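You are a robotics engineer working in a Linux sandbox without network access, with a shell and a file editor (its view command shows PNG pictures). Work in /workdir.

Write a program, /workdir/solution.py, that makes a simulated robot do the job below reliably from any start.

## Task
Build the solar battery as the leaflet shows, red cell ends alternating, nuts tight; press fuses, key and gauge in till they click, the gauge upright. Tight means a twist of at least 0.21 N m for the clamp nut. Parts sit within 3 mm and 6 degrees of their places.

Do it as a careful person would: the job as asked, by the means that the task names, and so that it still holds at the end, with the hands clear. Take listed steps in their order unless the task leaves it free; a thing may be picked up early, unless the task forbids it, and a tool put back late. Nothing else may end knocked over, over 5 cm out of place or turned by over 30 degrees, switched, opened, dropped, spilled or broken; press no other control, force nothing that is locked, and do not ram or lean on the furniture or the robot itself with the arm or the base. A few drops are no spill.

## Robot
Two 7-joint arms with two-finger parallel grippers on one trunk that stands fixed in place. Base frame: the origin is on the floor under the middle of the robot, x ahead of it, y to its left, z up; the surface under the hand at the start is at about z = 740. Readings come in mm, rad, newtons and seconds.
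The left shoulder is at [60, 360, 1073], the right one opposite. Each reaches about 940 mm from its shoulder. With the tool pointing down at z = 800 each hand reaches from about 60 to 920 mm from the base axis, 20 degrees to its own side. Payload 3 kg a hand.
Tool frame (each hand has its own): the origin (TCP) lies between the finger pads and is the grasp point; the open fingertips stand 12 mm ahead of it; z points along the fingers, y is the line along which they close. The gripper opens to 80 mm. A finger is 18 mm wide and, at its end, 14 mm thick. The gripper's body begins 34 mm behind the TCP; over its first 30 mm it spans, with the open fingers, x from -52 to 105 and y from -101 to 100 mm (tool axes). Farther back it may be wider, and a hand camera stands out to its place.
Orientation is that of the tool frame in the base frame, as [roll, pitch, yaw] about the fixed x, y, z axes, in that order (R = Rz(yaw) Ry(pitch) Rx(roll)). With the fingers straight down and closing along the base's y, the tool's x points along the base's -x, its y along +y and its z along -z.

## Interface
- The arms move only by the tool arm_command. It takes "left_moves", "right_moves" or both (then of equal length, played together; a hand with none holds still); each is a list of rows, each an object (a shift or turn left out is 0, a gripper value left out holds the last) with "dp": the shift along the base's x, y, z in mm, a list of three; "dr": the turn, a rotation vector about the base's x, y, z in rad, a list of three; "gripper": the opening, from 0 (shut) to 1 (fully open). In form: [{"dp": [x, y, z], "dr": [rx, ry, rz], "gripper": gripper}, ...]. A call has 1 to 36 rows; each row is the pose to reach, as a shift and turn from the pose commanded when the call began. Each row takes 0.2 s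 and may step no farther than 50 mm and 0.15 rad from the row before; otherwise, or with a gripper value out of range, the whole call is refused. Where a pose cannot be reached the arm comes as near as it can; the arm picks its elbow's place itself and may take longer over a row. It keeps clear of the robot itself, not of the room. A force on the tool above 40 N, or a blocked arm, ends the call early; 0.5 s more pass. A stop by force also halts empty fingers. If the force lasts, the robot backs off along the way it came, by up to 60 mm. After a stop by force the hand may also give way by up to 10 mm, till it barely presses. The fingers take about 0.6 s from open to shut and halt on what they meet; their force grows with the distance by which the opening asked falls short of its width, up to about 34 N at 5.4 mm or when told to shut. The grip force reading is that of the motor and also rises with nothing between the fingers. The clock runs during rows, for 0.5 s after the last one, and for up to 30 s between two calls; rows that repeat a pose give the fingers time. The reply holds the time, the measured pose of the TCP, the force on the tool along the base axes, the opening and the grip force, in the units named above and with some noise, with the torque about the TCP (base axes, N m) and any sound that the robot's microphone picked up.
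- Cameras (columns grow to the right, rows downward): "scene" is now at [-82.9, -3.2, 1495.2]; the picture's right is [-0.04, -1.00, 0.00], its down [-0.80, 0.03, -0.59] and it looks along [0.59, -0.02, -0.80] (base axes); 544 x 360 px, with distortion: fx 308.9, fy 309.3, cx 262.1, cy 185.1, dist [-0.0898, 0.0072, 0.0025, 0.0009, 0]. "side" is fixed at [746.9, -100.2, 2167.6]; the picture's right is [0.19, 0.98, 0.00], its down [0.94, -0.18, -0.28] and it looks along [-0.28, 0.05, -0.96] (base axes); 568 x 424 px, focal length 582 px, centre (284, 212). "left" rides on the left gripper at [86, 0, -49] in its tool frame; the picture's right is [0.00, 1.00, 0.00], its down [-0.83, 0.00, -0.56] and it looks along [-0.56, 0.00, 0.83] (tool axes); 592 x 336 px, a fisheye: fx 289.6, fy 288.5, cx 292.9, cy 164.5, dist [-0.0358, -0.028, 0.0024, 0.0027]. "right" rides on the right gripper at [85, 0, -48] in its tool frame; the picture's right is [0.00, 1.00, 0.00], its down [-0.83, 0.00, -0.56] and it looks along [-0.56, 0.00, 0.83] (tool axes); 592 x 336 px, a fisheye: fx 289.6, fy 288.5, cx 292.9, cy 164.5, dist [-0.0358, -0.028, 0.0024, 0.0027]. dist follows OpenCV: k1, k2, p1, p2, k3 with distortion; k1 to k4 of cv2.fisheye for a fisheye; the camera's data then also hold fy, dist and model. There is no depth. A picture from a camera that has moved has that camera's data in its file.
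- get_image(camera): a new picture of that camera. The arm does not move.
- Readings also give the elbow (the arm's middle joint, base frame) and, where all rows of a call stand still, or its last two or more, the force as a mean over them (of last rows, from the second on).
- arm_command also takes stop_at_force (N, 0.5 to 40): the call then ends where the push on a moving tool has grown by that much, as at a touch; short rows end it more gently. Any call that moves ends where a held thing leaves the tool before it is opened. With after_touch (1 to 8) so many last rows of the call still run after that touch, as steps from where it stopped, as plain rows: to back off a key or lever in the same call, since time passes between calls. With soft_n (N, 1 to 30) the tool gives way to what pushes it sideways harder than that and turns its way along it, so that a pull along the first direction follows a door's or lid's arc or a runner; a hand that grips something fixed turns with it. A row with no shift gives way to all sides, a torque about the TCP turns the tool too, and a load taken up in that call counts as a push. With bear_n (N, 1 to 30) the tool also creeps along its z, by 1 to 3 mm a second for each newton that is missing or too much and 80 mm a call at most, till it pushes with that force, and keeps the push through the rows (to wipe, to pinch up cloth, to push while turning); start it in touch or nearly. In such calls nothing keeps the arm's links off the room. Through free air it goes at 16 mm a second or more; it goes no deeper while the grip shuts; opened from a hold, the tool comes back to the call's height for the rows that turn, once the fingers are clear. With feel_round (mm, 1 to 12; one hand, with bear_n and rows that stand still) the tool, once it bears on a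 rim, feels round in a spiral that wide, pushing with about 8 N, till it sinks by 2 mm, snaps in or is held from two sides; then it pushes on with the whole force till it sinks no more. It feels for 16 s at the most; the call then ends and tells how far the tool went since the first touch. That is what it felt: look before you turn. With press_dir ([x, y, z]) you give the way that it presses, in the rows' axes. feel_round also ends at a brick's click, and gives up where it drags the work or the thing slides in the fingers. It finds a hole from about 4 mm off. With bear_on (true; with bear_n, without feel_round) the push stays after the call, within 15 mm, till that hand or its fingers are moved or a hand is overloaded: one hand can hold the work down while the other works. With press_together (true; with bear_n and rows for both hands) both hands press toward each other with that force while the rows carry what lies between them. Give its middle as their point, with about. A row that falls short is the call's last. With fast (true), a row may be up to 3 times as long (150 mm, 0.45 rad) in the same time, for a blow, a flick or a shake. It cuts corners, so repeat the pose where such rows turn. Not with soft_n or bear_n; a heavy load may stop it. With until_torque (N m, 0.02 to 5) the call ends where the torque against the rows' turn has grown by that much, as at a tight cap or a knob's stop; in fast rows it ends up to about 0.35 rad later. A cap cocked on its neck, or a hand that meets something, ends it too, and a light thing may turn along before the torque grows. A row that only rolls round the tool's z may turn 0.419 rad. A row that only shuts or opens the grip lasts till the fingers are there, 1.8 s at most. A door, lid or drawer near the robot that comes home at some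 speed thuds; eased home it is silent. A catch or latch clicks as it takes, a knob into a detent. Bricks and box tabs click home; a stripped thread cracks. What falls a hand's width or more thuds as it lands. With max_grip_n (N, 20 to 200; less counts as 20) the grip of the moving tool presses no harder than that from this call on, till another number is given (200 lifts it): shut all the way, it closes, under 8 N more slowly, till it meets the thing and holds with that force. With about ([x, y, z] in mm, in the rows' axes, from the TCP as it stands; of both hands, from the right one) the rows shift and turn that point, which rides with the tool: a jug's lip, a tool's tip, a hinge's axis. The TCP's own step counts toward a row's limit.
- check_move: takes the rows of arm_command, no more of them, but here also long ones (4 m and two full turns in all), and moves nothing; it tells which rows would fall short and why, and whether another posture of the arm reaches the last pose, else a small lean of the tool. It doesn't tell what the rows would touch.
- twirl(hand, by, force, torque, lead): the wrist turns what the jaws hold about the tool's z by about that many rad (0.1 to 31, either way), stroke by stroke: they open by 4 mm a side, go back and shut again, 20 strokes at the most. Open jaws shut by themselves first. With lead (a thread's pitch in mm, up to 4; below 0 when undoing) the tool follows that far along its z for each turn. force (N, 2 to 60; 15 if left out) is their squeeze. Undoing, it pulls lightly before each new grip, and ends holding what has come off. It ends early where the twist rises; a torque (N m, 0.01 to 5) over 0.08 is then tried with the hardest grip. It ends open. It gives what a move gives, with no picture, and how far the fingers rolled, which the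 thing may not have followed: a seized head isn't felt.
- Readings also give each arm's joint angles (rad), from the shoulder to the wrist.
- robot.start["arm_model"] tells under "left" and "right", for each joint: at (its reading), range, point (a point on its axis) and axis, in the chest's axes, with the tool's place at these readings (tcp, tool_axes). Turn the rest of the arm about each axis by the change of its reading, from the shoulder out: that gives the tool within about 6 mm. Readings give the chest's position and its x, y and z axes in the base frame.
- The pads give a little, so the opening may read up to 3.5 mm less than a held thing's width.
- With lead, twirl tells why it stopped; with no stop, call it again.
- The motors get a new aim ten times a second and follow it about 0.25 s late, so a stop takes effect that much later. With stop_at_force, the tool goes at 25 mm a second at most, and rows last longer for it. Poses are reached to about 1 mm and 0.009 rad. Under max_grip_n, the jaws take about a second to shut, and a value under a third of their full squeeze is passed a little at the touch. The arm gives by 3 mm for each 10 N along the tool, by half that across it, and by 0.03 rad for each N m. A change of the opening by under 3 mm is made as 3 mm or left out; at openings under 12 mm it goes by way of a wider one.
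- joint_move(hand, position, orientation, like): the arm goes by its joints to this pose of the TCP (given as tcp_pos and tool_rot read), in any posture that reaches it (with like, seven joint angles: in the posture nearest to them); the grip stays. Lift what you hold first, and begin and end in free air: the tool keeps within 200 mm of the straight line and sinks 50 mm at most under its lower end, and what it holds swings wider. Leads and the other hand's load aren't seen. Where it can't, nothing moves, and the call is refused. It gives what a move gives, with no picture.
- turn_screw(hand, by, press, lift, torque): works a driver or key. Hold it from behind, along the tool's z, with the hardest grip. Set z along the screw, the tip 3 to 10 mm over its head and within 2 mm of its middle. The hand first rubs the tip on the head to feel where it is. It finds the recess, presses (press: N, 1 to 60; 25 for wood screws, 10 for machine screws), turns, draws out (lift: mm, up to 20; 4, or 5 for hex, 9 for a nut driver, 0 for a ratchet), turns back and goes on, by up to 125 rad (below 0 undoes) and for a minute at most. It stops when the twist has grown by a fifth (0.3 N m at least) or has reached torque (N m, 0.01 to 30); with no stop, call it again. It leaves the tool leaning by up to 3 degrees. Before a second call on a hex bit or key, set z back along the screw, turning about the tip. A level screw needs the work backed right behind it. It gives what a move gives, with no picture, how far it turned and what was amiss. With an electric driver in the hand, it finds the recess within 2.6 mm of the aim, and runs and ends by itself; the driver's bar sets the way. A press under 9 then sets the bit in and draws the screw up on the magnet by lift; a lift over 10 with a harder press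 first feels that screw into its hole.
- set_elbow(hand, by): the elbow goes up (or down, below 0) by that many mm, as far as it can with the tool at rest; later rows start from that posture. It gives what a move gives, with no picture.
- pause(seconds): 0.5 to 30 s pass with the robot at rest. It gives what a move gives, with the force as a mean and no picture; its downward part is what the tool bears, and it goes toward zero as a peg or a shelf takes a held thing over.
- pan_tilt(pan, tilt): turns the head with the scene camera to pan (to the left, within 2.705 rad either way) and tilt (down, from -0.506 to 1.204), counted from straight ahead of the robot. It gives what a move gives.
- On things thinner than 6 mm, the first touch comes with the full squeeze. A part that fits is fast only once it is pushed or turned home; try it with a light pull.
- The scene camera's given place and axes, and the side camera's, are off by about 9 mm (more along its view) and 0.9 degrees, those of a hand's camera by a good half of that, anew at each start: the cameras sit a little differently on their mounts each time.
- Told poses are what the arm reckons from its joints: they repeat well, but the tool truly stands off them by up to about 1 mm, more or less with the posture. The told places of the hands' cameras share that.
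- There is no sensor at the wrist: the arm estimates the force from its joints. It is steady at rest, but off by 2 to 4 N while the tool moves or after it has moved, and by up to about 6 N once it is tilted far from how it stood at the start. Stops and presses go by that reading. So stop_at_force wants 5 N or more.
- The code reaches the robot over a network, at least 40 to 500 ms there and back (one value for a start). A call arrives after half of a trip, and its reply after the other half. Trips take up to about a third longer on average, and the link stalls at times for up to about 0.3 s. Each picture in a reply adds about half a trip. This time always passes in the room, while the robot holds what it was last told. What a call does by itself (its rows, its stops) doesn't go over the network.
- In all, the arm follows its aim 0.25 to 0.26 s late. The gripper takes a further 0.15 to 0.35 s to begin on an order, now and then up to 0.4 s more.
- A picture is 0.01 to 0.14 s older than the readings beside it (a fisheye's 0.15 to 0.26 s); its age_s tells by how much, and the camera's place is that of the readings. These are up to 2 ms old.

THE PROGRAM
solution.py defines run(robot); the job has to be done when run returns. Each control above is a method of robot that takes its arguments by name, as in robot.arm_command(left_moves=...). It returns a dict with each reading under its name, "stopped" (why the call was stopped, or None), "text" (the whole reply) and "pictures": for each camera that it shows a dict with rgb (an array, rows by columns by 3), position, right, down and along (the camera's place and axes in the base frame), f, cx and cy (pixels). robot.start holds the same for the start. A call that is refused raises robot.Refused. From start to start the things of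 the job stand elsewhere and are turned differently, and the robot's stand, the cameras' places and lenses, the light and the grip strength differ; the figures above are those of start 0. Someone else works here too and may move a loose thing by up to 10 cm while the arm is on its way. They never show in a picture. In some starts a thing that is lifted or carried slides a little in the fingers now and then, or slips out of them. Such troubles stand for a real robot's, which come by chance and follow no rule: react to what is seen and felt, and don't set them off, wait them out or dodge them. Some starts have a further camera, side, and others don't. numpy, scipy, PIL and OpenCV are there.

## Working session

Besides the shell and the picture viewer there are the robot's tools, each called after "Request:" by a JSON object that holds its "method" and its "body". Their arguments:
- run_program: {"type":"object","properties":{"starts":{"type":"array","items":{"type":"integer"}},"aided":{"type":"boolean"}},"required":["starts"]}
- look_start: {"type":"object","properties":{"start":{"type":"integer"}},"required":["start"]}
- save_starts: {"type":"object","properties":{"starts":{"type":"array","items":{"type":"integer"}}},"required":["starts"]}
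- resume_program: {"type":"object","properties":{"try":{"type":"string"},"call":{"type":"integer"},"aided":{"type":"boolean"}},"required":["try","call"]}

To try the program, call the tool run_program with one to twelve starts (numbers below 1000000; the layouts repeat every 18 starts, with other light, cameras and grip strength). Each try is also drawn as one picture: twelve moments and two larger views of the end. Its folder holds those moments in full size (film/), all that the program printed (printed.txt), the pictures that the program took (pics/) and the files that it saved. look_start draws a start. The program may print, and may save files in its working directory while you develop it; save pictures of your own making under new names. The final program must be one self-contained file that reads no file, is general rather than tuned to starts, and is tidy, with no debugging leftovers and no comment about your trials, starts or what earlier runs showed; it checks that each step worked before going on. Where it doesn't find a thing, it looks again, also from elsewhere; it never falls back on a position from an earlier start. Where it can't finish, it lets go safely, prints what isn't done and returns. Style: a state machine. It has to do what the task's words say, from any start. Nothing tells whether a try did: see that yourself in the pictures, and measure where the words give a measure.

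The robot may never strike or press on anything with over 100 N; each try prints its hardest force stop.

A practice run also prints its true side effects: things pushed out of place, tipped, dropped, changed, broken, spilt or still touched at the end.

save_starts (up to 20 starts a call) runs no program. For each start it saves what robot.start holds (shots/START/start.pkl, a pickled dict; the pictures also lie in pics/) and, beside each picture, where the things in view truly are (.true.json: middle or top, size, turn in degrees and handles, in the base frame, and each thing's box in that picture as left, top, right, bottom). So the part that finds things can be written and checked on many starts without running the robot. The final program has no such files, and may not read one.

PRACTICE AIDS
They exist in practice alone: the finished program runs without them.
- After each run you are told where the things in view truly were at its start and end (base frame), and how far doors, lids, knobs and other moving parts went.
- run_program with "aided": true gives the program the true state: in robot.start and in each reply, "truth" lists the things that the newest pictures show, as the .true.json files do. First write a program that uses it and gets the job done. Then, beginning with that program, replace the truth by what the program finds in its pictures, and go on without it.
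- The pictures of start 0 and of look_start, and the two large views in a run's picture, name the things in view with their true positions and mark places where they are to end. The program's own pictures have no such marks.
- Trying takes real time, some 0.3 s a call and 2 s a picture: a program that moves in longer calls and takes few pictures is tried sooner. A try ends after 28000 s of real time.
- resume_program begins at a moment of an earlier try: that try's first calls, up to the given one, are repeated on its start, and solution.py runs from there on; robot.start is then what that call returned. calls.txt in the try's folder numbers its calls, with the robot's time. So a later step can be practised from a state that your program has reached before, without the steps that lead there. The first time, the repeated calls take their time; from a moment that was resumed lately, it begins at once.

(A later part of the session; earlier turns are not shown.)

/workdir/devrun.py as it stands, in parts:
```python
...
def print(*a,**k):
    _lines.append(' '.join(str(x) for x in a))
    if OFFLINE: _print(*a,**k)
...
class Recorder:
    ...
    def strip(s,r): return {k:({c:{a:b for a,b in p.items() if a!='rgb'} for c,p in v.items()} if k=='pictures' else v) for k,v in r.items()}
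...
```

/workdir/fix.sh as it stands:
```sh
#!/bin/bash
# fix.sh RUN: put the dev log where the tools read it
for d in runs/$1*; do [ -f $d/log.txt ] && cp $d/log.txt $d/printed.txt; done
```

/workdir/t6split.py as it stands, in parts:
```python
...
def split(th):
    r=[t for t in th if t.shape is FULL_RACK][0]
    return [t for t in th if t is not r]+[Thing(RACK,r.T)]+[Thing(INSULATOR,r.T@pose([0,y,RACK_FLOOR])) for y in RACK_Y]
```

Request:
{"method": "run_program", "body": {"starts": [54,55,56,57,58,59,60,61,62,63,64,65], "aided": true}}

```text
start 54: the program ran to its end; ended at 835 s after 481 calls; force stops 0; side effects: none; picture: runs/018_start54/film.png
truly, at the start (base frame, mm): battery cell middle [319.0, 203.0, 798.0], turned -23.0 degrees; battery cell middle [402.0, 362.0, 798.0], turned 139.0 degrees; battery cell middle [584.0, 258.0, 798.0], turned 74.0 degrees; battery cell middle [509.0, 181.0, 798.0], turned -58.0 degrees; insulating plate middle [417.0, 275.0, 782.0], turned -92.0 degrees; copper link middle [606.0, -7.0, 749.0], turned -133.0 degrees; insulating plate middle [415.0, 230.0, 782.0], turned -92.0 degrees; copper link middle [283.0, 52.0, 749.0], turned 96.0 degrees; insulating plate middle [413.0, 185.0, 782.0], turned -92.0 degrees; copper link middle [462.0, -184.0, 749.0], turned -8.0 degrees; red terminal middle [440.0, -258.0, 761.0], turned -73.0 degrees; black terminal middle [418.0, -328.0, 761.0], turned -132.0 degrees; pressure plate middle [342.0, 13.0, 746.0], turned -91.0 degrees; clamp nut middle [458.0, -466.0, 748.0], turned 126.0 degrees; clamp nut middle [684.0, -277.0, 748.0], turned -178.0 degrees; red fuse middle [583.0, -472.0, 744.0], turned 82.0 degrees
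truly, at the end (base frame, mm): battery cell middle [319.0, 203.0, 798.0], turned -23.0 degrees; battery cell middle [402.0, 362.0, 798.0], turned 139.0 degrees; battery cell middle [584.0, 258.0, 798.0], turned 74.0 degrees; battery cell middle [509.0, 181.0, 798.0], turned -58.0 degrees; insulating plate middle [417.0, 275.0, 782.0], turned -92.0 degrees; copper link middle [606.0, -7.0, 749.0], turned -133.0 degrees; insulating plate middle [415.0, 230.0, 782.0], turned -92.0 degrees; copper link middle [283.0, 52.0, 749.0], turned 96.0 degrees; insulating plate middle [413.0, 185.0, 782.0], turned -92.0 degrees; copper link middle [462.0, -184.0, 749.0], turned -8.0 degrees; red terminal middle [440.0, -258.0, 761.0], turned -73.0 degrees; black terminal middle [418.0, -328.0, 761.0], turned -132.0 degrees; pressure plate middle [640.0, 380.0, 746.0], turned -180.0 degrees; clamp nut middle [458.0, -466.0, 748.0], turned 126.0 degrees; clamp nut middle [684.0, -277.0, 748.0], turned -178.0 degrees; red fuse middle [436.0, 74.0, 777.0], turned 93.0 degrees
gauge: the right arm was stopped: stopped in row 6 (right hand): the held thing left the tool; the commanded pose is now the measured one
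gauge: it is nowhere to be seen
gauge: it is nowhere to be seen
gauge: it is nowhere to be seen
gauge: it is nowhere to be seen
gauge: it is nowhere to be seen
not done: gauge, insulating plate, insulating plate, insulating plate, cell, cell, cell, cell, link, link, link, red terminal, black terminal, pressure plate, nut, nut
calls 481 cpu 108 done 4 troubles [('gauge', 8)]

start 55: the program ran to its end; ended at 1562 s after 788 calls; force stops 0; side effects: none; picture: runs/018_start55/film.png
truly, at the start (base frame, mm): battery cell middle [580.0, 462.0, 798.0], turned -173.0 degrees; battery cell middle [707.0, 40.0, 798.0], turned 35.0 degrees; battery cell middle [603.0, 231.0, 798.0], turned 110.0 degrees; battery cell middle [692.0, 377.0, 798.0], turned 169.0 degrees; insulating plate middle [492.0, 329.0, 782.0], turned -99.0 degrees; copper link middle [463.0, -299.0, 749.0], turned -16.0 degrees; insulating plate middle [485.0, 285.0, 782.0], turned -99.0 degrees; copper link middle [487.0, -216.0, 749.0], turned 105.0 degrees; insulating plate middle [478.0, 240.0, 782.0], turned -99.0 degrees; copper link middle [801.0, -392.0, 749.0], turned -69.0 degrees; red terminal middle [441.0, -174.0, 761.0], turned 112.0 degrees; black terminal middle [710.0, -196.0, 761.0], turned -13.0 degrees; pressure plate middle [410.0, 54.0, 746.0], turned 88.0 degrees; clamp nut middle [651.0, -493.0, 748.0], turned -6.0 degrees; clamp nut middle [389.0, -209.0, 748.0], turned -116.0 degrees; red fuse middle [492.0, -478.0, 744.0], turned -127.0 degrees
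truly, at the end (base frame, mm): battery cell middle [620.0, 66.0, 806.0], turned -90.0 degrees; battery cell middle [620.0, -66.0, 806.0], turned 90.0 degrees; battery cell middle [620.0, 23.0, 806.0], turned 90.0 degrees; battery cell middle [620.0, -22.0, 806.0], turned -90.0 degrees; insulating plate middle [616.0, 44.0, 798.0], turned 90.0 degrees; copper link middle [606.0, 0.0, 865.0], turned 90.0 degrees; insulating plate middle [620.0, 0.0, 785.0], turned -90.0 degrees; copper link middle [636.0, 45.0, 865.0], turned 90.0 degrees; insulating plate middle [620.0, -44.0, 785.0], turned 90.0 degrees; copper link middle [636.0, -44.0, 865.0], turned -90.0 degrees; red terminal middle [606.0, 66.0, 877.0], turned 112.0 degrees; black terminal middle [606.0, -66.0, 877.0], turned -13.0 degrees; pressure plate middle [619.0, 0.0, 881.0], turned -90.0 degrees; clamp nut middle [620.0, 110.0, 896.0], turned -35.0 degrees; clamp nut middle [195.0, -68.0, 54.0], turned -97.0 degrees; red fuse middle [540.0, 98.0, 777.0], turned 90.0 degrees
nut: it is nowhere to be seen
nut: the nut is not where it was
nut: no hand can take it to its place
nut: it is nowhere to be seen
nut: the nut is not where it was
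nut: no hand can take it to its place
not done: nut
calls 788 cpu 147 done 19 troubles [('link', 2), ('black terminal', 1), ('nut', 1), ('nut', 8)]

start 56: the program ran to its end; ended at 1093 s after 556 calls; force stops 0; side effects: none; picture: runs/018_start56/film.png
truly, at the start (base frame, mm): battery cell middle [639.0, 82.0, 798.0], turned -1.0 degrees; battery cell middle [574.0, 182.0, 798.0], turned -26.0 degrees; battery cell middle [440.0, 351.0, 798.0], turned 146.0 degrees; battery cell middle [735.0, 227.0, 798.0], turned -138.0 degrees; insulating plate middle [352.0, 229.0, 782.0], turned -79.0 degrees; copper link middle [430.0, -448.0, 749.0], turned -174.0 degrees; insulating plate middle [361.0, 185.0, 782.0], turned -79.0 degrees; copper link middle [527.0, -235.0, 749.0], turned -87.0 degrees; insulating plate middle [369.0, 140.0, 782.0], turned -79.0 degrees; copper link middle [451.0, -242.0, 749.0], turned -136.0 degrees; red terminal middle [479.0, -322.0, 761.0], turned 85.0 degrees; black terminal middle [322.0, -272.0, 761.0], turned -145.0 degrees; pressure plate middle [371.0, -43.0, 746.0], turned -97.0 degrees; clamp nut middle [367.0, -201.0, 748.0], turned 0.0 degrees; clamp nut middle [373.0, -286.0, 748.0], turned -170.0 degrees; red fuse middle [327.0, -126.0, 751.0], turned -97.0 degrees
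truly, at the end (base frame, mm): battery cell middle [570.0, -116.0, 806.0], turned 90.0 degrees; battery cell middle [570.0, 16.0, 806.0], turned -90.0 degrees; battery cell middle [570.0, -28.0, 806.0], turned 90.0 degrees; battery cell middle [570.0, -72.0, 806.0], turned -90.0 degrees; insulating plate middle [570.0, -94.0, 785.0], turned 90.0 degrees; copper link middle [555.0, -49.0, 865.0], turned -90.0 degrees; insulating plate middle [570.0, -50.0, 785.0], turned -90.0 degrees; copper link middle [585.0, -5.0, 865.0], turned -90.0 degrees; insulating plate middle [571.0, -6.0, 785.0], turned -90.0 degrees; copper link middle [518.0, -128.0, 781.0], turned -129.0 degrees; red terminal middle [479.0, -322.0, 761.0], turned 85.0 degrees; black terminal middle [322.0, -272.0, 761.0], turned -145.0 degrees; pressure plate middle [371.0, -43.0, 746.0], turned -97.0 degrees; clamp nut middle [367.0, -201.0, 748.0], turned 0.0 degrees; clamp nut middle [373.0, -286.0, 748.0], turned -170.0 degrees; red fuse middle [490.0, 48.0, 777.0], turned 90.0 degrees
link: no hand can take it to its place
link: no hand can take it to its place
link: no hand can take it to its place
link: no hand can take it to its place
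link: no hand can take it to its place
link: no hand can take it to its place
not done: link, red terminal, black terminal, pressure plate, nut, nut
calls 556 cpu 175 done 14 troubles [('link', 1), ('link', 8)]

start 57: the program ran to its end; ended at 1849 s after 1037 calls; force stops 1, the hardest at 40 N; side effects: none; picture: runs/018_start57/film.png
truly, at the start (base frame, mm): battery cell middle [656.0, 310.0, 798.0], turned 113.0 degrees; battery cell middle [346.0, 537.0, 798.0], turned -90.0 degrees; battery cell middle [764.0, 524.0, 798.0], turned -136.0 degrees; battery cell middle [685.0, 582.0, 798.0], turned -41.0 degrees; insulating plate middle [502.0, 383.0, 782.0], turned -63.0 degrees; copper link middle [524.0, -260.0, 749.0], turned -67.0 degrees; insulating plate middle [522.0, 343.0, 782.0], turned -63.0 degrees; copper link middle [416.0, -378.0, 749.0], turned -3.0 degrees; insulating plate middle [543.0, 303.0, 782.0], turned -63.0 degrees; copper link middle [554.0, -402.0, 749.0], turned -29.0 degrees; red terminal middle [397.0, -90.0, 761.0], turned 81.0 degrees; black terminal middle [413.0, 25.0, 761.0], turned 129.0 degrees; pressure plate middle [356.0, 196.0, 746.0], turned 93.0 degrees; clamp nut middle [688.0, -208.0, 748.0], turned -122.0 degrees; clamp nut middle [612.0, -328.0, 748.0], turned -113.0 degrees; red fuse middle [507.0, -170.0, 744.0], turned 112.0 degrees
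truly, at the end (base frame, mm): battery cell middle [570.0, 123.0, 806.0], turned 90.0 degrees; battery cell middle [569.0, 79.0, 806.0], turned -90.0 degrees; battery cell middle [569.0, 34.0, 806.0], turned 90.0 degrees; battery cell middle [569.0, 167.0, 806.0], turned -90.0 degrees; insulating plate middle [570.0, 145.0, 785.0], turned 90.0 degrees; copper link middle [555.0, 100.0, 865.0], turned -91.0 degrees; insulating plate middle [569.0, 56.0, 785.0], turned -91.0 degrees; copper link middle [584.0, 57.0, 865.0], turned 91.0 degrees; insulating plate middle [570.0, 100.0, 785.0], turned -90.0 degrees; copper link middle [584.0, 145.0, 865.0], turned 90.0 degrees; red terminal middle [554.0, 167.0, 877.0], turned 80.0 degrees; black terminal middle [554.0, 33.0, 877.0], turned 129.0 degrees; pressure plate middle [570.0, 100.0, 881.0], turned -90.0 degrees; clamp nut middle [570.0, 210.0, 896.0], turned -154.0 degrees; clamp nut middle [602.0, -203.0, 770.0], turned -113.0 degrees; red fuse middle [490.0, 198.0, 777.0], turned 90.0 degrees
nut: it is nowhere to be seen
nut: it is nowhere to be seen
nut: it is nowhere to be seen
nut: it is nowhere to be seen
nut: it is nowhere to be seen
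nut: it is nowhere to be seen
not done: nut
calls 1037 cpu 182 done 19 troubles [('blue fuse', 1), ('black terminal', 1), ('pressure plate', 3), ('nut', 3), ('nut', 8)]

start 58: the program ran to its end; ended at 2219 s after 970 calls; force stops 1, the hardest at 40 N; side effects: none; picture: runs/018_start58/film.png
truly, at the start (base frame, mm): battery cell middle [756.0, 428.0, 798.0], turned 35.0 degrees; battery cell middle [664.0, 361.0, 798.0], turned -102.0 degrees; battery cell middle [655.0, 420.0, 798.0], turned -60.0 degrees; battery cell middle [715.0, 654.0, 798.0], turned -124.0 degrees; insulating plate middle [517.0, 508.0, 782.0], turned -105.0 degrees; copper link middle [510.0, -32.0, 749.0], turned -12.0 degrees; insulating plate middle [505.0, 464.0, 782.0], turned -105.0 degrees; copper link middle [496.0, -98.0, 749.0], turned 135.0 degrees; insulating plate middle [493.0, 421.0, 782.0], turned -105.0 degrees; copper link middle [505.0, -223.0, 749.0], turned 176.0 degrees; red terminal middle [489.0, -321.0, 761.0], turned 5.0 degrees; black terminal middle [365.0, 50.0, 761.0], turned -173.0 degrees; pressure plate middle [449.0, 139.0, 746.0], turned -94.0 degrees; clamp nut middle [608.0, -299.0, 748.0], turned 180.0 degrees; clamp nut middle [432.0, -105.0, 748.0], turned 103.0 degrees; red fuse middle [560.0, -142.0, 744.0], turned 44.0 degrees
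truly, at the end (base frame, mm): battery cell middle [620.0, 128.0, 806.0], turned -90.0 degrees; battery cell middle [620.0, 216.0, 806.0], turned -90.0 degrees; battery cell middle [620.0, 83.0, 806.0], turned 90.0 degrees; battery cell middle [620.0, 172.0, 806.0], turned 90.0 degrees; insulating plate middle [615.0, 193.0, 797.0], turned -90.0 degrees; copper link middle [606.0, 149.0, 865.0], turned 90.0 degrees; insulating plate middle [619.0, 105.0, 785.0], turned 90.0 degrees; copper link middle [636.0, 194.0, 865.0], turned 90.0 degrees; insulating plate middle [619.0, 149.0, 785.0], turned 90.0 degrees; copper link middle [636.0, 106.0, 865.0], turned 90.0 degrees; red terminal middle [605.0, 217.0, 877.0], turned 7.0 degrees; black terminal middle [605.0, 84.0, 877.0], turned -172.0 degrees; pressure plate middle [619.0, 150.0, 881.0], turned -90.0 degrees; clamp nut middle [619.0, 40.0, 896.0], turned 147.0 degrees; clamp nut middle [620.0, 260.0, 896.0], turned 72.0 degrees; red fuse middle [540.0, 248.0, 777.0], turned -90.0 degrees
key: the left arm was stopped: stopped in row 30 (left hand): the held thing left the tool; the commanded pose is now the measured one
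insulating plate: the insulating plate has slipped out of the hand
cell: the cell has slipped out of the hand
cell: the left arm was stopped: stopped in row 9 (left hand): the held thing left the tool; the commanded pose is now the measured one
link: the link has slipped out of the hand
pressure plate: the right arm was stopped: stopped in row 4 (right hand): the held thing left the tool; the commanded pose is now the measured one
the battery is built
calls 970 cpu 140 done 20 troubles [('yellow fuse', 1), ('key', 2), ('insulating plate', 1), ('cell', 1), ('cell', 1), ('link', 1), ('pressure plate', 1)]

start 59: the program ran to its end; ended at 1736 s after 765 calls; force stops 0; side effects: none; picture: runs/018_start59/film.png
truly, at the start (base frame, mm): battery cell middle [566.0, 379.0, 798.0], turned -122.0 degrees; battery cell middle [358.0, 354.0, 798.0], turned 60.0 degrees; battery cell middle [723.0, 554.0, 798.0], turned -124.0 degrees; battery cell middle [502.0, 548.0, 798.0], turned -58.0 degrees; insulating plate middle [449.0, 448.0, 782.0], turned -81.0 degrees; copper link middle [445.0, -217.0, 749.0], turned 111.0 degrees; insulating plate middle [455.0, 404.0, 782.0], turned -81.0 degrees; copper link middle [516.0, -324.0, 749.0], turned 128.0 degrees; insulating plate middle [462.0, 359.0, 782.0], turned -81.0 degrees; copper link middle [516.0, -133.0, 749.0], turned -130.0 degrees; red terminal middle [640.0, 103.0, 761.0], turned -24.0 degrees; black terminal middle [528.0, -70.0, 761.0], turned -39.0 degrees; pressure plate middle [361.0, 139.0, 746.0], turned -102.0 degrees; clamp nut middle [333.0, -139.0, 748.0], turned -84.0 degrees; clamp nut middle [672.0, -201.0, 748.0], turned -23.0 degrees; red fuse middle [460.0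, -65.0, 744.0], turned -31.0 degrees
truly, at the end (base frame, mm): battery cell middle [568.0, 217.0, 806.0], turned -90.0 degrees; battery cell middle [569.0, 84.0, 806.0], turned 90.0 degrees; battery cell middle [569.0, 128.0, 806.0], turned -91.0 degrees; battery cell middle [568.0, 173.0, 806.0], turned 90.0 degrees; insulating plate middle [569.0, 106.0, 785.0], turned -90.0 degrees; copper link middle [583.0, 105.0, 865.0], turned 90.0 degrees; insulating plate middle [569.0, 194.0, 785.0], turned 90.0 degrees; copper link middle [554.0, 151.0, 865.0], turned 90.0 degrees; insulating plate middle [569.0, 151.0, 785.0], turned 90.0 degrees; copper link middle [584.0, 196.0, 865.0], turned -91.0 degrees; red terminal middle [554.0, 216.0, 877.0], turned 66.0 degrees; black terminal middle [554.0, 83.0, 877.0], turned -39.0 degrees; pressure plate middle [568.0, 150.0, 881.0], turned -90.0 degrees; clamp nut middle [569.0, 260.0, 896.0], turned -110.0 degrees; clamp nut middle [569.0, 40.0, 896.0], turned -48.0 degrees; red fuse middle [489.0, 248.0, 777.0], turned -90.0 degrees
insulating plate: the insulating plate has slipped out of the hand
black terminal: the black terminal has slipped out of the hand
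nut: the nut has slipped out of the hand
the battery is built
calls 765 cpu 96 done 20 troubles [('insulating plate', 1), ('black terminal', 1), ('nut', 1)]

start 60: the program ran to its end; ended at 1836 s after 863 calls; force stops 0; side effects: none; picture: runs/018_start60/film.png
truly, at the start (base frame, mm): battery cell middle [651.0, 71.0, 798.0], turned -156.0 degrees; battery cell middle [437.0, 364.0, 798.0], turned 81.0 degrees; battery cell middle [405.0, 275.0, 798.0], turned 102.0 degrees; battery cell middle [623.0, 389.0, 798.0], turned 168.0 degrees; insulating plate middle [606.0, 290.0, 782.0], turned -112.0 degrees; copper link middle [354.0, -357.0, 749.0], turned 179.0 degrees; insulating plate middle [589.0, 248.0, 782.0], turned -112.0 degrees; copper link middle [523.0, -262.0, 749.0], turned 23.0 degrees; insulating plate middle [572.0, 207.0, 782.0], turned -112.0 degrees; copper link middle [792.0, -249.0, 749.0], turned -177.0 degrees; red terminal middle [580.0, -417.0, 761.0], turned 65.0 degrees; black terminal middle [456.0, -358.0, 761.0], turned -145.0 degrees; pressure plate middle [388.0, 42.0, 746.0], turned -95.0 degrees; clamp nut middle [372.0, -300.0, 748.0], turned 51.0 degrees; clamp nut middle [714.0, -432.0, 748.0], turned -66.0 degrees; red fuse middle [522.0, -355.0, 744.0], turned 69.0 degrees
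truly, at the end (base frame, mm): battery cell middle [570.0, 66.0, 806.0], turned -90.0 degrees; battery cell middle [569.0, -67.0, 806.0], turned 90.0 degrees; battery cell middle [569.0, -22.0, 806.0], turned -90.0 degrees; battery cell middle [570.0, 22.0, 806.0], turned 90.0 degrees; insulating plate middle [570.0, -44.0, 785.0], turned 90.0 degrees; copper link middle [586.0, 44.0, 865.0], turned 90.0 degrees; insulating plate middle [570.0, 44.0, 785.0], turned -90.0 degrees; copper link middle [585.0, -44.0, 865.0], turned 90.0 degrees; insulating plate middle [570.0, 0.0, 785.0], turned -90.0 degrees; copper link middle [555.0, 0.0, 865.0], turned 90.0 degrees; red terminal middle [556.0, 67.0, 877.0], turned 65.0 degrees; black terminal middle [555.0, -67.0, 877.0], turned -145.0 degrees; pressure plate middle [570.0, 0.0, 881.0], turned -90.0 degrees; clamp nut middle [570.0, -110.0, 896.0], turned 25.0 degrees; clamp nut middle [570.0, 110.0, 896.0], turned -94.0 degrees; red fuse middle [490.0, 98.0, 777.0], turned 90.0 degrees
insulating plate: the insulating plate has slipped out of the hand
cell: the left arm was stopped: stopped in row 6 (left hand): the held thing left the tool; the commanded pose is now the measured one
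link: the right arm was stopped: stopped in row 5 (right hand): the held thing left the tool; the commanded pose is now the measured one
link: the link has slipped out of the hand
link: the right hand met something on its way to the link
pressure plate: the pressure plate has slipped out of the hand
the battery is built
calls 863 cpu 118 done 20 troubles [('insulating plate', 1), ('cell', 1), ('link', 1), ('link', 2), ('pressure plate', 1)]

start 61: the program ran to its end; ended at 503 s after 294 calls; force stops 0; side effects: none; picture: runs/018_start61/film.png
truly, at the start (base frame, mm): battery cell middle [623.0, 106.0, 798.0], turned 167.0 degrees; battery cell middle [298.0, 224.0, 798.0], turned -26.0 degrees; battery cell middle [461.0, 492.0, 798.0], turned -63.0 degrees; battery cell middle [509.0, 204.0, 798.0], turned -51.0 degrees; insulating plate middle [393.0, 286.0, 782.0], turned -85.0 degrees; copper link middle [672.0, -250.0, 749.0], turned 61.0 degrees; insulating plate middle [397.0, 241.0, 782.0], turned -85.0 degrees; copper link middle [447.0, -199.0, 749.0], turned -28.0 degrees; insulating plate middle [402.0, 196.0, 782.0], turned -85.0 degrees; copper link middle [488.0, -266.0, 749.0], turned 59.0 degrees; red terminal middle [626.0, -208.0, 761.0], turned -93.0 degrees; black terminal middle [357.0, -294.0, 761.0], turned 37.0 degrees; pressure plate middle [285.0, 35.0, 746.0], turned -90.0 degrees; clamp nut middle [402.0, -351.0, 748.0], turned -158.0 degrees; clamp nut middle [462.0, -408.0, 748.0], turned 114.0 degrees; red fuse middle [307.0, -143.0, 744.0], turned -88.0 degrees
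truly, at the end (base frame, mm): battery cell middle [623.0, 106.0, 798.0], turned 167.0 degrees; battery cell middle [298.0, 224.0, 798.0], turned -26.0 degrees; battery cell middle [461.0, 492.0, 798.0], turned -63.0 degrees; battery cell middle [509.0, 204.0, 798.0], turned -51.0 degrees; insulating plate middle [393.0, 286.0, 782.0], turned -85.0 degrees; copper link middle [672.0, -250.0, 749.0], turned 61.0 degrees; insulating plate middle [453.0, 213.0, 761.0], turned -174.0 degrees; copper link middle [447.0, -199.0, 749.0], turned -28.0 degrees; insulating plate middle [400.0, 196.0, 783.0], turned -86.0 degrees; copper link middle [488.0, -266.0, 749.0], turned 59.0 degrees; red terminal middle [626.0, -208.0, 761.0], turned -93.0 degrees; black terminal middle [357.0, -294.0, 761.0], turned 37.0 degrees; pressure plate middle [285.0, 35.0, 746.0], turned -90.0 degrees; clamp nut middle [402.0, -351.0, 748.0], turned -158.0 degrees; clamp nut middle [462.0, -408.0, 748.0], turned 114.0 degrees; red fuse middle [440.0, 98.0, 777.0], turned -90.0 degrees
insulating plate: the insulating plate has slipped out of the hand
ution.py", line 1910, in discover
    chart.find_again([shape for shape in wanted if shape.grips], self.lost + guesses)
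    ~~~~~~~~~~~~~~~~^^^^^^^^^^^^^^^^^^^^^^^^^^^^^^^^^^^^^^^^^^^^^^^^^^^^^^^^^^^^^^^^^
  File "solution.py", line 1249, in find_again
    self.take(pool + [thing for shape, count in Counter(wanted).items() for thing in self.tumbled(shape, count)], wanted)
    ~~~~~~~~~^^^^^^^^^^^^^^^^^^^^^^^^^^^^^^^^^^^^^^^^^^^^^^^^^^^^^^^^^^^^^^^^^^^^^^^^^^^^^^^^^^^^^^^^^^^^^^^^^^^^^^^^^^^^
  File "solution.py", line 1237, in take
    if all(rival not in pool and self.is_doubtful(rival, thing.quality) for rival in rivals):
       ~~~^^^^^^^^^^^^^^^^^^^^^^^^^^^^^^^^^^^^^^^^^^^^^^^^^^^^^^^^^^^^^^^^^^^^^^^^^^^^^^^^^^
  File "solution.py", line 1237, in <genexpr>
    if all(rival not in pool and self.is_doubtful(rival, thing.quality) for rival in rivals):
                                 ~~~~~~~~~~~~~~~~^^^^^^^^^^^^^^^^^^^^^^
  File "solution.py", line 1226, in is_doubtful
    return not thing.fixed and judged(thing.shape, thing.T, views, others).quality < quality - 0.1
                               ~~~~~~^^^^^^^^^^^^^^^^^^^^^^^^^^^^^^^^^^^^^
  File "solution.py", line 1267, in judged
    match, count = edge_match(shape, T, views, things)
                   ~~~~~~~~~~^^^^^^^^^^^^^^^^^^^^^^^^^
  File "solution.py", line 779, in edge_match
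    hits = np.concatenate([e.trust * np.exp(-0.5 * (e.offset / 0.7) ** 2) for e in found])
ValueError: need at least one array to concatenate

calls 294 cpu 53 done 5 troubles [('insulating plate', 1)]

start 62: the program ran to its end; ended at 1069 s after 550 calls; force stops 0; side effects: none; picture: runs/018_start62/film.png
truly, at the start (base frame, mm): battery cell middle [679.0, 59.0, 798.0], turned -175.0 degrees; battery cell middle [552.0, 315.0, 798.0], turned 86.0 degrees; battery cell middle [326.0, 391.0, 798.0], turned 67.0 degrees; battery cell middle [638.0, 536.0, 798.0], turned -97.0 degrees; insulating plate middle [416.0, 481.0, 782.0], turned -80.0 degrees; copper link middle [431.0, -67.0, 749.0], turned -107.0 degrees; insulating plate middle [424.0, 437.0, 782.0], turned -80.0 degrees; copper link middle [759.0, -161.0, 749.0], turned 126.0 degrees; insulating plate middle [432.0, 393.0, 782.0], turned -80.0 degrees; copper link middle [388.0, -284.0, 749.0], turned -132.0 degrees; red terminal middle [386.0, -30.0, 761.0], turned 26.0 degrees; black terminal middle [402.0, -212.0, 761.0], turned -10.0 degrees; pressure plate middle [345.0, 186.0, 746.0], turned -93.0 degrees; clamp nut middle [336.0, -33.0, 748.0], turned -94.0 degrees; clamp nut middle [434.0, -359.0, 748.0], turned 120.0 degrees; red fuse middle [449.0, -289.0, 744.0], turned -96.0 degrees
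truly, at the end (base frame, mm): battery cell middle [679.0, 59.0, 798.0], turned -175.0 degrees; battery cell middle [552.0, 315.0, 798.0], turned 86.0 degrees; battery cell middle [326.0, 391.0, 798.0], turned 67.0 degrees; battery cell middle [638.0, 536.0, 798.0], turned -97.0 degrees; insulating plate middle [526.0, 223.0, 783.0], turned 0.0 degrees; copper link middle [431.0, -67.0, 749.0], turned -107.0 degrees; insulating plate middle [582.0, 188.0, 823.0], turned 90.0 degrees; copper link middle [759.0, -161.0, 749.0], turned 126.0 degrees; insulating plate middle [643.0, -138.0, 744.0], turned -91.0 degrees; copper link middle [388.0, -284.0, 749.0], turned -132.0 degrees; red terminal middle [386.0, -30.0, 761.0], turned 26.0 degrees; black terminal middle [402.0, -212.0, 761.0], turned -10.0 degrees; pressure plate middle [345.0, 186.0, 746.0], turned -93.0 degrees; clamp nut middle [336.0, -33.0, 748.0], turned -94.0 degrees; clamp nut middle [434.0, -359.0, 748.0], turned 120.0 degrees; red fuse middle [490.0, 248.0, 777.0], turned 90.0 degrees
insulating plate: it does not go in
insulating plate: it does not go in
insulating plate: there is no way to the place of the insulating plate
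insulating plate: there is no way to the place of the insulating plate
insulating plate: there is no way to the place of the insulating plate
insulating plate: there is no way to the place of the insulating plate
not done: insulating plate, insulating plate, insulating plate, cell, cell, cell, cell, link, link, link, red terminal, black terminal, pressure plate, nut, nut
calls 550 cpu 91 done 5 troubles [('insulating plate', 11)]

start 63: the program ran to its end; ended at 1032 s after 551 calls; force stops 0; side effects: none; picture: runs/018_start63/film.png
truly, at the start (base frame, mm): battery cell middle [608.0, -76.0, 798.0], turned 9.0 degrees; battery cell middle [336.0, 361.0, 798.0], turned -165.0 degrees; battery cell middle [599.0, 82.0, 798.0], turned -7.0 degrees; battery cell middle [525.0, 212.0, 798.0], turned 170.0 degrees; insulating plate middle [421.0, 342.0, 782.0], turned -84.0 degrees; copper link middle [441.0, -490.0, 749.0], turned -52.0 degrees; insulating plate middle [426.0, 297.0, 782.0], turned -84.0 degrees; copper link middle [426.0, -257.0, 749.0], turned 11.0 degrees; insulating plate middle [431.0, 252.0, 782.0], turned -84.0 degrees; copper link middle [716.0, -266.0, 749.0], turned -172.0 degrees; red terminal middle [356.0, -163.0, 761.0], turned 130.0 degrees; black terminal middle [537.0, -435.0, 761.0], turned -102.0 degrees; pressure plate middle [336.0, 40.0, 746.0], turned 98.0 degrees; clamp nut middle [302.0, -412.0, 748.0], turned -148.0 degrees; clamp nut middle [409.0, -313.0, 748.0], turned -134.0 degrees; red fuse middle [289.0, -194.0, 744.0], turned 144.0 degrees
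truly, at the end (base frame, mm): battery cell middle [520.0, 23.0, 806.0], turned 90.0 degrees; battery cell middle [520.0, -66.0, 806.0], turned 90.0 degrees; battery cell middle [519.0, -21.0, 806.0], turned -90.0 degrees; battery cell middle [519.0, 67.0, 806.0], turned -90.0 degrees; insulating plate middle [520.0, -44.0, 785.0], turned 90.0 degrees; copper link middle [535.0, 45.0, 865.0], turned 89.0 degrees; insulating plate middle [520.0, 44.0, 785.0], turned 90.0 degrees; copper link middle [466.0, -78.0, 781.0], turned 91.0 degrees; insulating plate middle [520.0, 0.0, 785.0], turned 90.0 degrees; copper link middle [504.0, 1.0, 865.0], turned 90.0 degrees; red terminal middle [356.0, -163.0, 761.0], turned 130.0 degrees; black terminal middle [537.0, -435.0, 761.0], turned -102.0 degrees; pressure plate middle [336.0, 40.0, 746.0], turned 98.0 degrees; clamp nut middle [302.0, -412.0, 748.0], turned -148.0 degrees; clamp nut middle [409.0, -313.0, 748.0], turned -134.0 degrees; red fuse middle [440.0, 99.0, 777.0], turned -91.0 degrees
link: no hand can take it to its place
link: no hand can take it to its place
link: no hand can take it to its place
link: no hand can take it to its place
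link: no hand can take it to its place
link: no hand can take it to its place
not done: link, red terminal, black terminal, pressure plate, nut, nut
calls 551 cpu 164 done 14 troubles [('insulating plate', 1), ('link', 1), ('link', 8)]

start 64: the program ran to its end; ended at 912 s after 515 calls; force stops 0; side effects: none; picture: runs/018_start64/film.png
truly, at the start (base frame, mm): battery cell middle [650.0, 549.0, 798.0], turned -26.0 degrees; battery cell middle [665.0, 361.0, 798.0], turned 132.0 degrees; battery cell middle [723.0, 464.0, 798.0], turned 150.0 degrees; battery cell middle [839.0, 475.0, 798.0], turned -43.0 degrees; insulating plate middle [492.0, 500.0, 782.0], turned -78.0 degrees; copper link middle [508.0, -69.0, 749.0], turned -6.0 degrees; insulating plate middle [502.0, 456.0, 782.0], turned -78.0 degrees; copper link middle [386.0, 15.0, 749.0], turned -117.0 degrees; insulating plate middle [511.0, 412.0, 782.0], turned -78.0 degrees; copper link middle [440.0, -292.0, 749.0], turned 159.0 degrees; red terminal middle [488.0, -174.0, 761.0], turned 116.0 degrees; black terminal middle [740.0, 137.0, 761.0], turned 134.0 degrees; pressure plate middle [401.0, 238.0, 746.0], turned 97.0 degrees; clamp nut middle [581.0, -302.0, 748.0], turned 87.0 degrees; clamp nut middle [835.0, -170.0, 748.0], turned 85.0 degrees; red fuse middle [459.0, -17.0, 744.0], turned 45.0 degrees
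truly, at the end (base frame, mm): battery cell middle [619.0, 214.0, 806.0], turned -90.0 degrees; battery cell middle [747.0, 11.0, 766.0], turned -168.0 degrees; battery cell middle [619.0, 171.0, 806.0], turned 90.0 degrees; battery cell middle [620.0, 125.0, 806.0], turned -90.0 degrees; insulating plate middle [619.0, 104.0, 785.0], turned -90.0 degrees; copper link middle [508.0, -69.0, 749.0], turned -6.0 degrees; insulating plate middle [620.0, 192.0, 785.0], turned 90.0 degrees; copper link middle [386.0, 15.0, 749.0], turned -117.0 degrees; insulating plate middle [619.0, 148.0, 785.0], turned -90.0 degrees; copper link middle [440.0, -292.0, 749.0], turned 159.0 degrees; red terminal middle [488.0, -174.0, 761.0], turned 116.0 degrees; black terminal middle [740.0, 137.0, 761.0], turned 134.0 degrees; pressure plate middle [401.0, 238.0, 746.0], turned 97.0 degrees; clamp nut middle [581.0, -302.0, 748.0], turned 87.0 degrees; clamp nut middle [835.0, -170.0, 748.0], turned 85.0 degrees; red fuse middle [540.0, 246.0, 777.0], turned -89.0 degrees
cell: no hand can take it to its place
cell: no hand can take it to its place
cell: no hand can take it to its place
cell: no hand can take it to its place
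cell: no hand can take it to its place
cell: no hand can take it to its place
not done: cell, link, link, link, red terminal, black terminal, pressure plate, nut, nut
calls 515 cpu 144 done 11 troubles [('gauge', 2), ('cell', 8)]

start 65: the program ran to its end; ended at 1115 s after 609 calls; force stops 0; side effects: none; picture: runs/018_start65/film.png
truly, at the start (base frame, mm): battery cell middle [627.0, 479.0, 798.0], turned -175.0 degrees; battery cell middle [369.0, 360.0, 798.0], turned 148.0 degrees; battery cell middle [445.0, 627.0, 798.0], turned 154.0 degrees; battery cell middle [614.0, 328.0, 798.0], turned 85.0 degrees; insulating plate middle [463.0, 523.0, 782.0], turned -90.0 degrees; copper link middle [337.0, -48.0, 749.0], turned 18.0 degrees; insulating plate middle [463.0, 478.0, 782.0], turned -90.0 degrees; copper link middle [452.0, -186.0, 749.0], turned -44.0 degrees; insulating plate middle [463.0, 433.0, 782.0], turned -90.0 degrees; copper link middle [269.0, -251.0, 749.0], turned -90.0 degrees; red terminal middle [434.0, -26.0, 761.0], turned -93.0 degrees; black terminal middle [424.0, -121.0, 761.0], turned -151.0 degrees; pressure plate middle [342.0, 128.0, 746.0], turned 92.0 degrees; clamp nut middle [509.0, -292.0, 748.0], turned -163.0 degrees; clamp nut middle [572.0, -281.0, 748.0], turned -43.0 degrees; red fuse middle [342.0, -124.0, 744.0], turned 176.0 degrees
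truly, at the end (base frame, mm): battery cell middle [519.0, 217.0, 806.0], turned -90.0 degrees; battery cell middle [519.0, 172.0, 806.0], turned 90.0 degrees; battery cell middle [520.0, 129.0, 806.0], turned -90.0 degrees; battery cell middle [439.0, 387.0, 765.0], turned 90.0 degrees; insulating plate middle [519.0, 194.0, 785.0], turned -90.0 degrees; copper link middle [321.0, -62.0, 749.0], turned 6.0 degrees; insulating plate middle [520.0, 150.0, 785.0], turned -90.0 degrees; copper link middle [452.0, -186.0, 749.0], turned -44.0 degrees; insulating plate middle [520.0, 106.0, 785.0], turned -90.0 degrees; copper link middle [269.0, -251.0, 749.0], turned -90.0 degrees; red terminal middle [436.0, -28.0, 761.0], turned -94.0 degrees; black terminal middle [424.0, -121.0, 761.0], turned -151.0 degrees; pressure plate middle [661.0, -259.0, 746.0], turned 90.0 degrees; clamp nut middle [509.0, -292.0, 748.0], turned -163.0 degrees; clamp nut middle [572.0, -281.0, 748.0], turned -43.0 degrees; red fuse middle [440.0, 248.0, 777.0], turned 91.0 degrees
cell: no hand can take it to its place
cell: no hand can take it to its place
cell: no hand can take it to its place
cell: no hand can take it to its place
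cell: no hand can take it to its place
cell: no hand can take it to its place
not done: cell, link, link, link, red terminal, black terminal, pressure plate, nut, nut
calls 609 cpu 178 done 11 troubles [('cell', 2), ('cell', 1), ('cell', 1), ('cell', 8)]
```

```bash
cd /workdir && ./fix.sh 018 && for k in 54 55; do echo "== $k"; grep -v "^\.\.\.\." runs/018_start$k/printed.txt | grep -E -B3 -A6 "^[a-z ]+: |DROP at" | cut -c1-165 | head -48; done
```

```text
== 54
    follow [ 0.38 -0.11 -0.29 -0.    0.   -0.  ] [0.86, 0.23, 0.86, 0.25]
    case [0.03 0.04 0.06] 0.76 2041
    check [ 0.13 -0.08 -0.28] [  0.2  -0.6 -10. ] 0.89
gauge: it does not sit in its place
    head [0, 0, 0, 0]
    head [0, 0, 0, 0]
    head [0, 0, 0, 0]
    head [0, 0, 0, 0]
    FOUND gauge [ 441. -100.  771.] up [0.02 0.02 1.  ] 0.92
@256 gauge at [ 441. -100.  771.] right w38 p[ 0.  0. 28.] z[ 0.  0. -1.] to [ 441. -100.  758.] yaw 0.8 cpu 46
--
    follow [ 0.22 -0.07 -0.11 -0.    0.   -0.  ] [0.84, 0.22, 0.84, 0.21]
    case [-0.05  0.16  0.1 ] 0.64 2587
    check [0.09 0.17 0.05] [-0.2 -0.2 -9. ] 0.82
gauge: it does not sit in its place
    head [0, 0, 0, 0]
    head [0, 0, 0, 0]
    head [0, 0, 0, 0]
    head [145, -47, -48, -142]
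    FOUND gauge [ 437. -109.  771.] up [ 0.03 -0.    1.  ] 0.92
@303 gauge at [ 437. -109.  771.] right w38 p[ 0.  0. 28.] z[ 0.  0. -1.] to [ 437. -109.  758.] yaw 2.4 cpu 57
--
    sight 310 [-0.  -0.1  0.2] [-0.   0.3 -0.2] 0.82 
    in hand 312 [-0.1  0.3  0. ] slid [-0.9  1.5] -4.1 1.51 0.73 -0.27 
      [313] arm_command: stopped in row 6 (right hand): the held thing left the tool
gauge: the right arm was stopped: stopped in row 6 (right hand): the held thing left the tool; the commanded pose is now the measured one
    head [56, -19, -14, -141]
    head [181, -41, -34, -214]
    head [0, 0, 0, 0]
    head [0, 0, 0, 0]
    MISSING ['gauge']
    head [56, -19, -14, -141]
--
    head [4973, -98, -116, -3849]
    head [2937, -61, -72, -2151]
    MISSING ['gauge']
gauge: it is nowhere to be seen
    head [0, 0, 0, 0]
    head [164, -41, -36, -126]
    head [0, 0, 0, 0]
    head [200, -35, -42, -179]
    MISSING ['gauge']
    head [0, 0, 0, 0]
--
    head [3375, -22, -18, -2351]
    head [3979, -139, -168, -3181]
    MISSING ['gauge']
gauge: it is nowhere to be seen
== 55
@418 link at [ 463. -299.  749.] right w15 p[ 0.  0. 17.] z[ 0.  0. -1.] to [605.   0. 855.] yaw 1.6 cpu 66
    sight 420 [ 0.1 -0.   0.1] [0.1 0.2 0.8] 0.88 
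    sight 422 [0. 0. 0.] [0. 0. 0.] 0.38 NOT
link: the link is not where it was
    FOUND link [ 465. -222.  749.] up [ 0. -0.  1.] 0.84
@430 link at [ 465. -222.  749.] right w15 p[ 0.  0. 17.] z[ 0.  0. -1.] to [605.   0. 855.] yaw 1.6 cpu 67
    sight 432 [-0.6 -0.2 -0.6] [ 0.  -0.1 -0.5] 0.86 
    sight 434 [-0.   0.2 -0.3] [-0.   0.  -0.4] 0.86 
    sight 437 [ 0.4 -0.   0.8] [-0.3 -0.3 -0. ] 0.81 
    in hand 439 [-0.1  0.2 -0. ] slid [0.4 2.3] 3.4 2.32 0.71 -0.21 
    DROP at [ 464. -223.  901.]
      [442] arm_command: heard: thud
link: the link has slipped out of the hand
    FOUND link [ 464. -223.  749.] up [-0. -0.  1.] 0.73
@455 link at [ 464. -223.  749.] right w15 p[ 0. -0. 18.] z[ 0.    0.15 -0.99] to [605.   0. 855.] yaw 1.6 cpu 70
    sight 460 [ 0.5 -0.2 -0.2] [ 0.2 -0.1 -1.2] 0.85 
    sight 462 [-0.2  0.2  0.3] [0.2 0.1 0.1] 0.86 
    sight 465 [-0.3  0.2  0.5] [-0.1  0.2  0.3] 0.86 
    in hand 467 [-0.  -0.2 -0. ] slid [-0.9  2.2] -3.3 2.27 0.8 -0.19 
--
    sight 533 [ 0.3  0.2 -0.6] [ 0.1  0.1 -0. ] 0.83 
    sight 536 [-0.5  0.   0.8] [ 0.1  0.1 -0.1] 0.81 
    in hand 538 [-0.1  0.2 -0. ] slid [-0.8  1.9] -3.5 1.94 0.74 -0.16 
    DROP at [ 710. -196.  920.]
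      [541] arm_command: heard: thud
black terminal: the black terminal has slipped out of the hand
    FOUND black terminal [ 709. -196.  761.] up [ 0. -0.  1.] 0.75
@551 black terminal at [ 709. -196.  761.] right w12 p[ 0.  0. 35.] z[ 0.  0. -1.] to [605. -66. 855.] yaw 0.5 cpu 83
    sight 555 [ 0.3  0.2 -0.2] [0.1 0.  0. ] 0.84 
    sight 557 [-0.1  0.1  0.3] [-0. -0. -0.] 0.85 
    sight 560 [ 0.2  0.1 -0.5] [-0.1  0.1  0. ] 0.82 
    in hand 562 [0.1 0.  0. ] slid [-0.8  1.9] -3.3 1.9 0.83 -0.13 
--
    sight 602 [0.  0.  0.1] [ 0.1 -0.  -0. ] 0.87 
    sight 605 [-0.1  0.1  0.3] [-0.   0.1  0. ] 0.82 
    in hand 607 [-0.1  0.2 -0. ] slid [0.5 4.9] 3.6 4.89 0.78 -0.48 
    DROP at [492. -67. 961.]
      [610] arm_command: heard: thud, thud
nut: the nut has slipped out of the hand
    FOUND nut [333. 107. 754.] up [-0.78  0.    0.62] 0.52
@620 nut at [ 652. -493.  749.] right w30 p[ 0.  0. 17.] z[ 0.  0. -1.] to [620. 110. 887.] yaw 0.0 cpu 89
    sight 622 [-0.6  0.1  0.6] [-0.  0.  0.] 0.81 
    sight 624 [-0.   0.  -0.1] [ 0.1 -0.1 -0. ] 0.83 
    sight 627 [0. 0. 0.] [-0.  -0.2 -0. ] 0.84 
    in hand 629 [0.3 0.1 0. ] slid [ 0.5 11.2] 3.6 11.16 0.85 -0.51 
--
    twirl 2 [-0.3   0.    0.73]
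    case [-0.14 -0.4   1.37] 0.81 142
```

```bash
cd /workdir && sed -i 's/^    note("head".*\n//' src/g_finder.py && sed -i '/note("head"/d' src/g_finder.py && for d in runs/018*; do grep -v "^    head \[" $d/log.txt > $d/printed.txt; done; awk '/^@.* gauge at/{f=1} f' runs/018_start54/printed.txt | cut -c1-150 | head -48; grep -h "check" runs/01[678]*/printed.txt | awk '{print}' | head -0; python3 - <<'E'
import glob,re
for d in sorted(glob.glob('/workdir/runs/01[678]*')):
    cur=None; o=[]
    for l in open(d+'/printed.txt'):
        if l.startswith('@'): cur=l.split(' at ')[0].split(' ',1)[1]
        if cur=='gauge' and l.strip().startswith('check'): o.append(re.findall(r'\[(.*?)\]',l)[1].split()[2])
    print(d[-11:],o,end='; ')
E
```

```text
@219 gauge at [ 290. -280.  753.] left w38 p[ 0.  0. 28.] z[ 0.  0. -1.] to [ 441. -100.  758.] yaw -2.4 cpu 38
    sight 222 [ 1.  -0.4 -0.6] [-0. -0. -0.] 0.84 
    sight 224 [0.1 0.1 0. ] [0.  0.1 0. ] 0.83 
    sight 227 [-0.1  0.1  0.2] [ 0.1  0.2 -0. ] 0.8 
    in hand 229 [-0.1  0.1  0. ] slid [-0.9  1.5] -3.9 1.46 0.77 -0.34 
    in hand 232 [-0.  -0.1 -0. ] slid [-0.1  4.2] 0.5 4.22 0.35 0.43 SLID
    case [0.   0.01 0.55] 0.82 189
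    case [0.   0.01 0.55] 0.82 189
    in hand 234 [0.1 0.1 0. ] slid [-1.1  1.5] -4.1 1.45 0.78 -0.27 
    case [-0.14 -0.23  0.  ] 0.75 303
    sunk [-0.47 -0.47  1.21] [1.3 0.4 0.4]
      [237] arm_command: heard: snap
    pressed [ 0.23 -0.17 -0.49] [-0.7  3.1  7.6]
    case [ 0.19 -0.57  0.05] 0.74 224
    check [-0.17 -0.04 -0.17] [ -0.1  -0.1 -11. ] 0.89
    follow [ 0.38 -0.11 -0.29 -0.    0.   -0.  ] [0.86, 0.23, 0.86, 0.25]
    case [0.03 0.04 0.06] 0.76 2041
    check [ 0.13 -0.08 -0.28] [  0.2  -0.6 -10. ] 0.89
gauge: it does not sit in its place
    FOUND gauge [ 441. -100.  771.] up [0.02 0.02 1.  ] 0.92
@256 gauge at [ 441. -100.  771.] right w38 p[ 0.  0. 28.] z[ 0.  0. -1.] to [ 441. -100.  758.] yaw 0.8 cpu 46
    sight 260 [ 0.2  0.6 -0.6] [-0.2  0.2 -0.3] 0.87 
    sight 262 [-0.1  0.   0.1] [-0.3  0.4 -0.4] 0.89 
    sight 265 [-0.3 -0.1  0.3] [-0.4  0.5 -0.4] 0.86 
    in hand 267 [-0.2  0.5 -0. ] slid [-0.8  1.4] -4.4 1.41 0.78 -0.34 
      [268] arm_command: heard: pop
    in hand 270 [ 0.1 -0.   0. ] slid [0.5 1.9] 1.8 1.95 0.39 0.06 
    case [-1.29 -0.74 -0.52] 0.35 371
    follow [-4.49 -8.33  0.32 -0.   -0.    0.  ] [0.42, 0.76, 0.22, 0.21]
    in hand 278 [-0.1  0.1 -0. ] slid [0.9 2.9] 3.7 2.94 0.44 0.11 
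    case [-0.58  0.03  0.61] 0.52 377
    case [-0.58  0.03  0.61] 0.52 377
    in hand 280 [-0.1  0.1 -0. ] slid [0.9 3. ] 3.3 2.98 0.44 0.09 
    case [-0.27  0.09  0.23] 0.44 919
    sunk [ 0.63  0.95 13.41] [2.6 2.4 1.2]
      [283] arm_command: the right went: [1.6, 1.7, -7.9] | stopped in row 3 (right hand): it sank and bears again, or is held from two sides
    felt [2.43 2.55 5.21] [ 1.2 -0.7  0.7]
      [285] arm_command: heard: snap
    pressed [ 1.53  1.75 -1.09] [-2.3 -3.5  4.3]
    case [-0.27  0.2   0.39] 0.51 767
    check [ 0.54  0.21 -0.42] [ -0.1  -0.2 -10. ] 0.86
    follow [ 0.22 -0.07 -0.11 -0.    0.   -0.  ] [0.84, 0.22, 0.84, 0.21]
    case [-0.05  0.16  0.1 ] 0.64 2587
    check [0.09 0.17 0.05] [-0.2 -0.2 -9. ] 0.82
gauge: it does not sit in its place
    FOUND gauge [ 437. -109.  771.] up [ 0.03 -0.    1.  ] 0.92
@303 gauge at [ 437. -109.  771.] right w38 p[ 0.  0. 28.] z[ 0.  0. -1.] to [ 437. -109.  758.] yaw 2.4 cpu 57
    sight 305 [-0.4 -0.2  0.4] [ 0.2  0.2 -0.4] 0.87 
016_start20 []; 016_start21 ['2.']; 016_start22 ['-3.']; 016_start23 ['-5.']; 016_start26 ['-2.']; 016_start29 ['0.']; 016_start31 ['1.']; 016_start32 ['2.']; 016_start33 ['1.']; 016_start34 ['3.']; 016_start35 ['-7.']; 016_start36 ['1.']; 017_start37 ['-1.']; 017_start38 ['-1.']; 017_start41 ['-0.']; 017_start42 ['-0.']; 017_start43 ['-0.']; 017_start44 ['-1.']; 017_start45 ['-0.']; 017_start46 ['-0.']; 017_start48 ['-1.']; 017_start49 ['-0.']; 017_start50 ['-0.']; 017_start53 ['-1.']; 018_start54 ['-11.', '-10.', '-10.', '-9.']; 018_start55 ['-1.']; 018_start56 ['0.']; 018_start57 ['0.']; 018_start58 ['-2.']; 018_start59 ['1.']; 018_start60 ['0.']; 018_start61 ['0.']; 018_start62 ['-0.']; 018_start63 ['-1.']; 018_start64 ['9.', '9.', '9.', '9.', '-1.']; 018_start65 ['-1.'];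 
```

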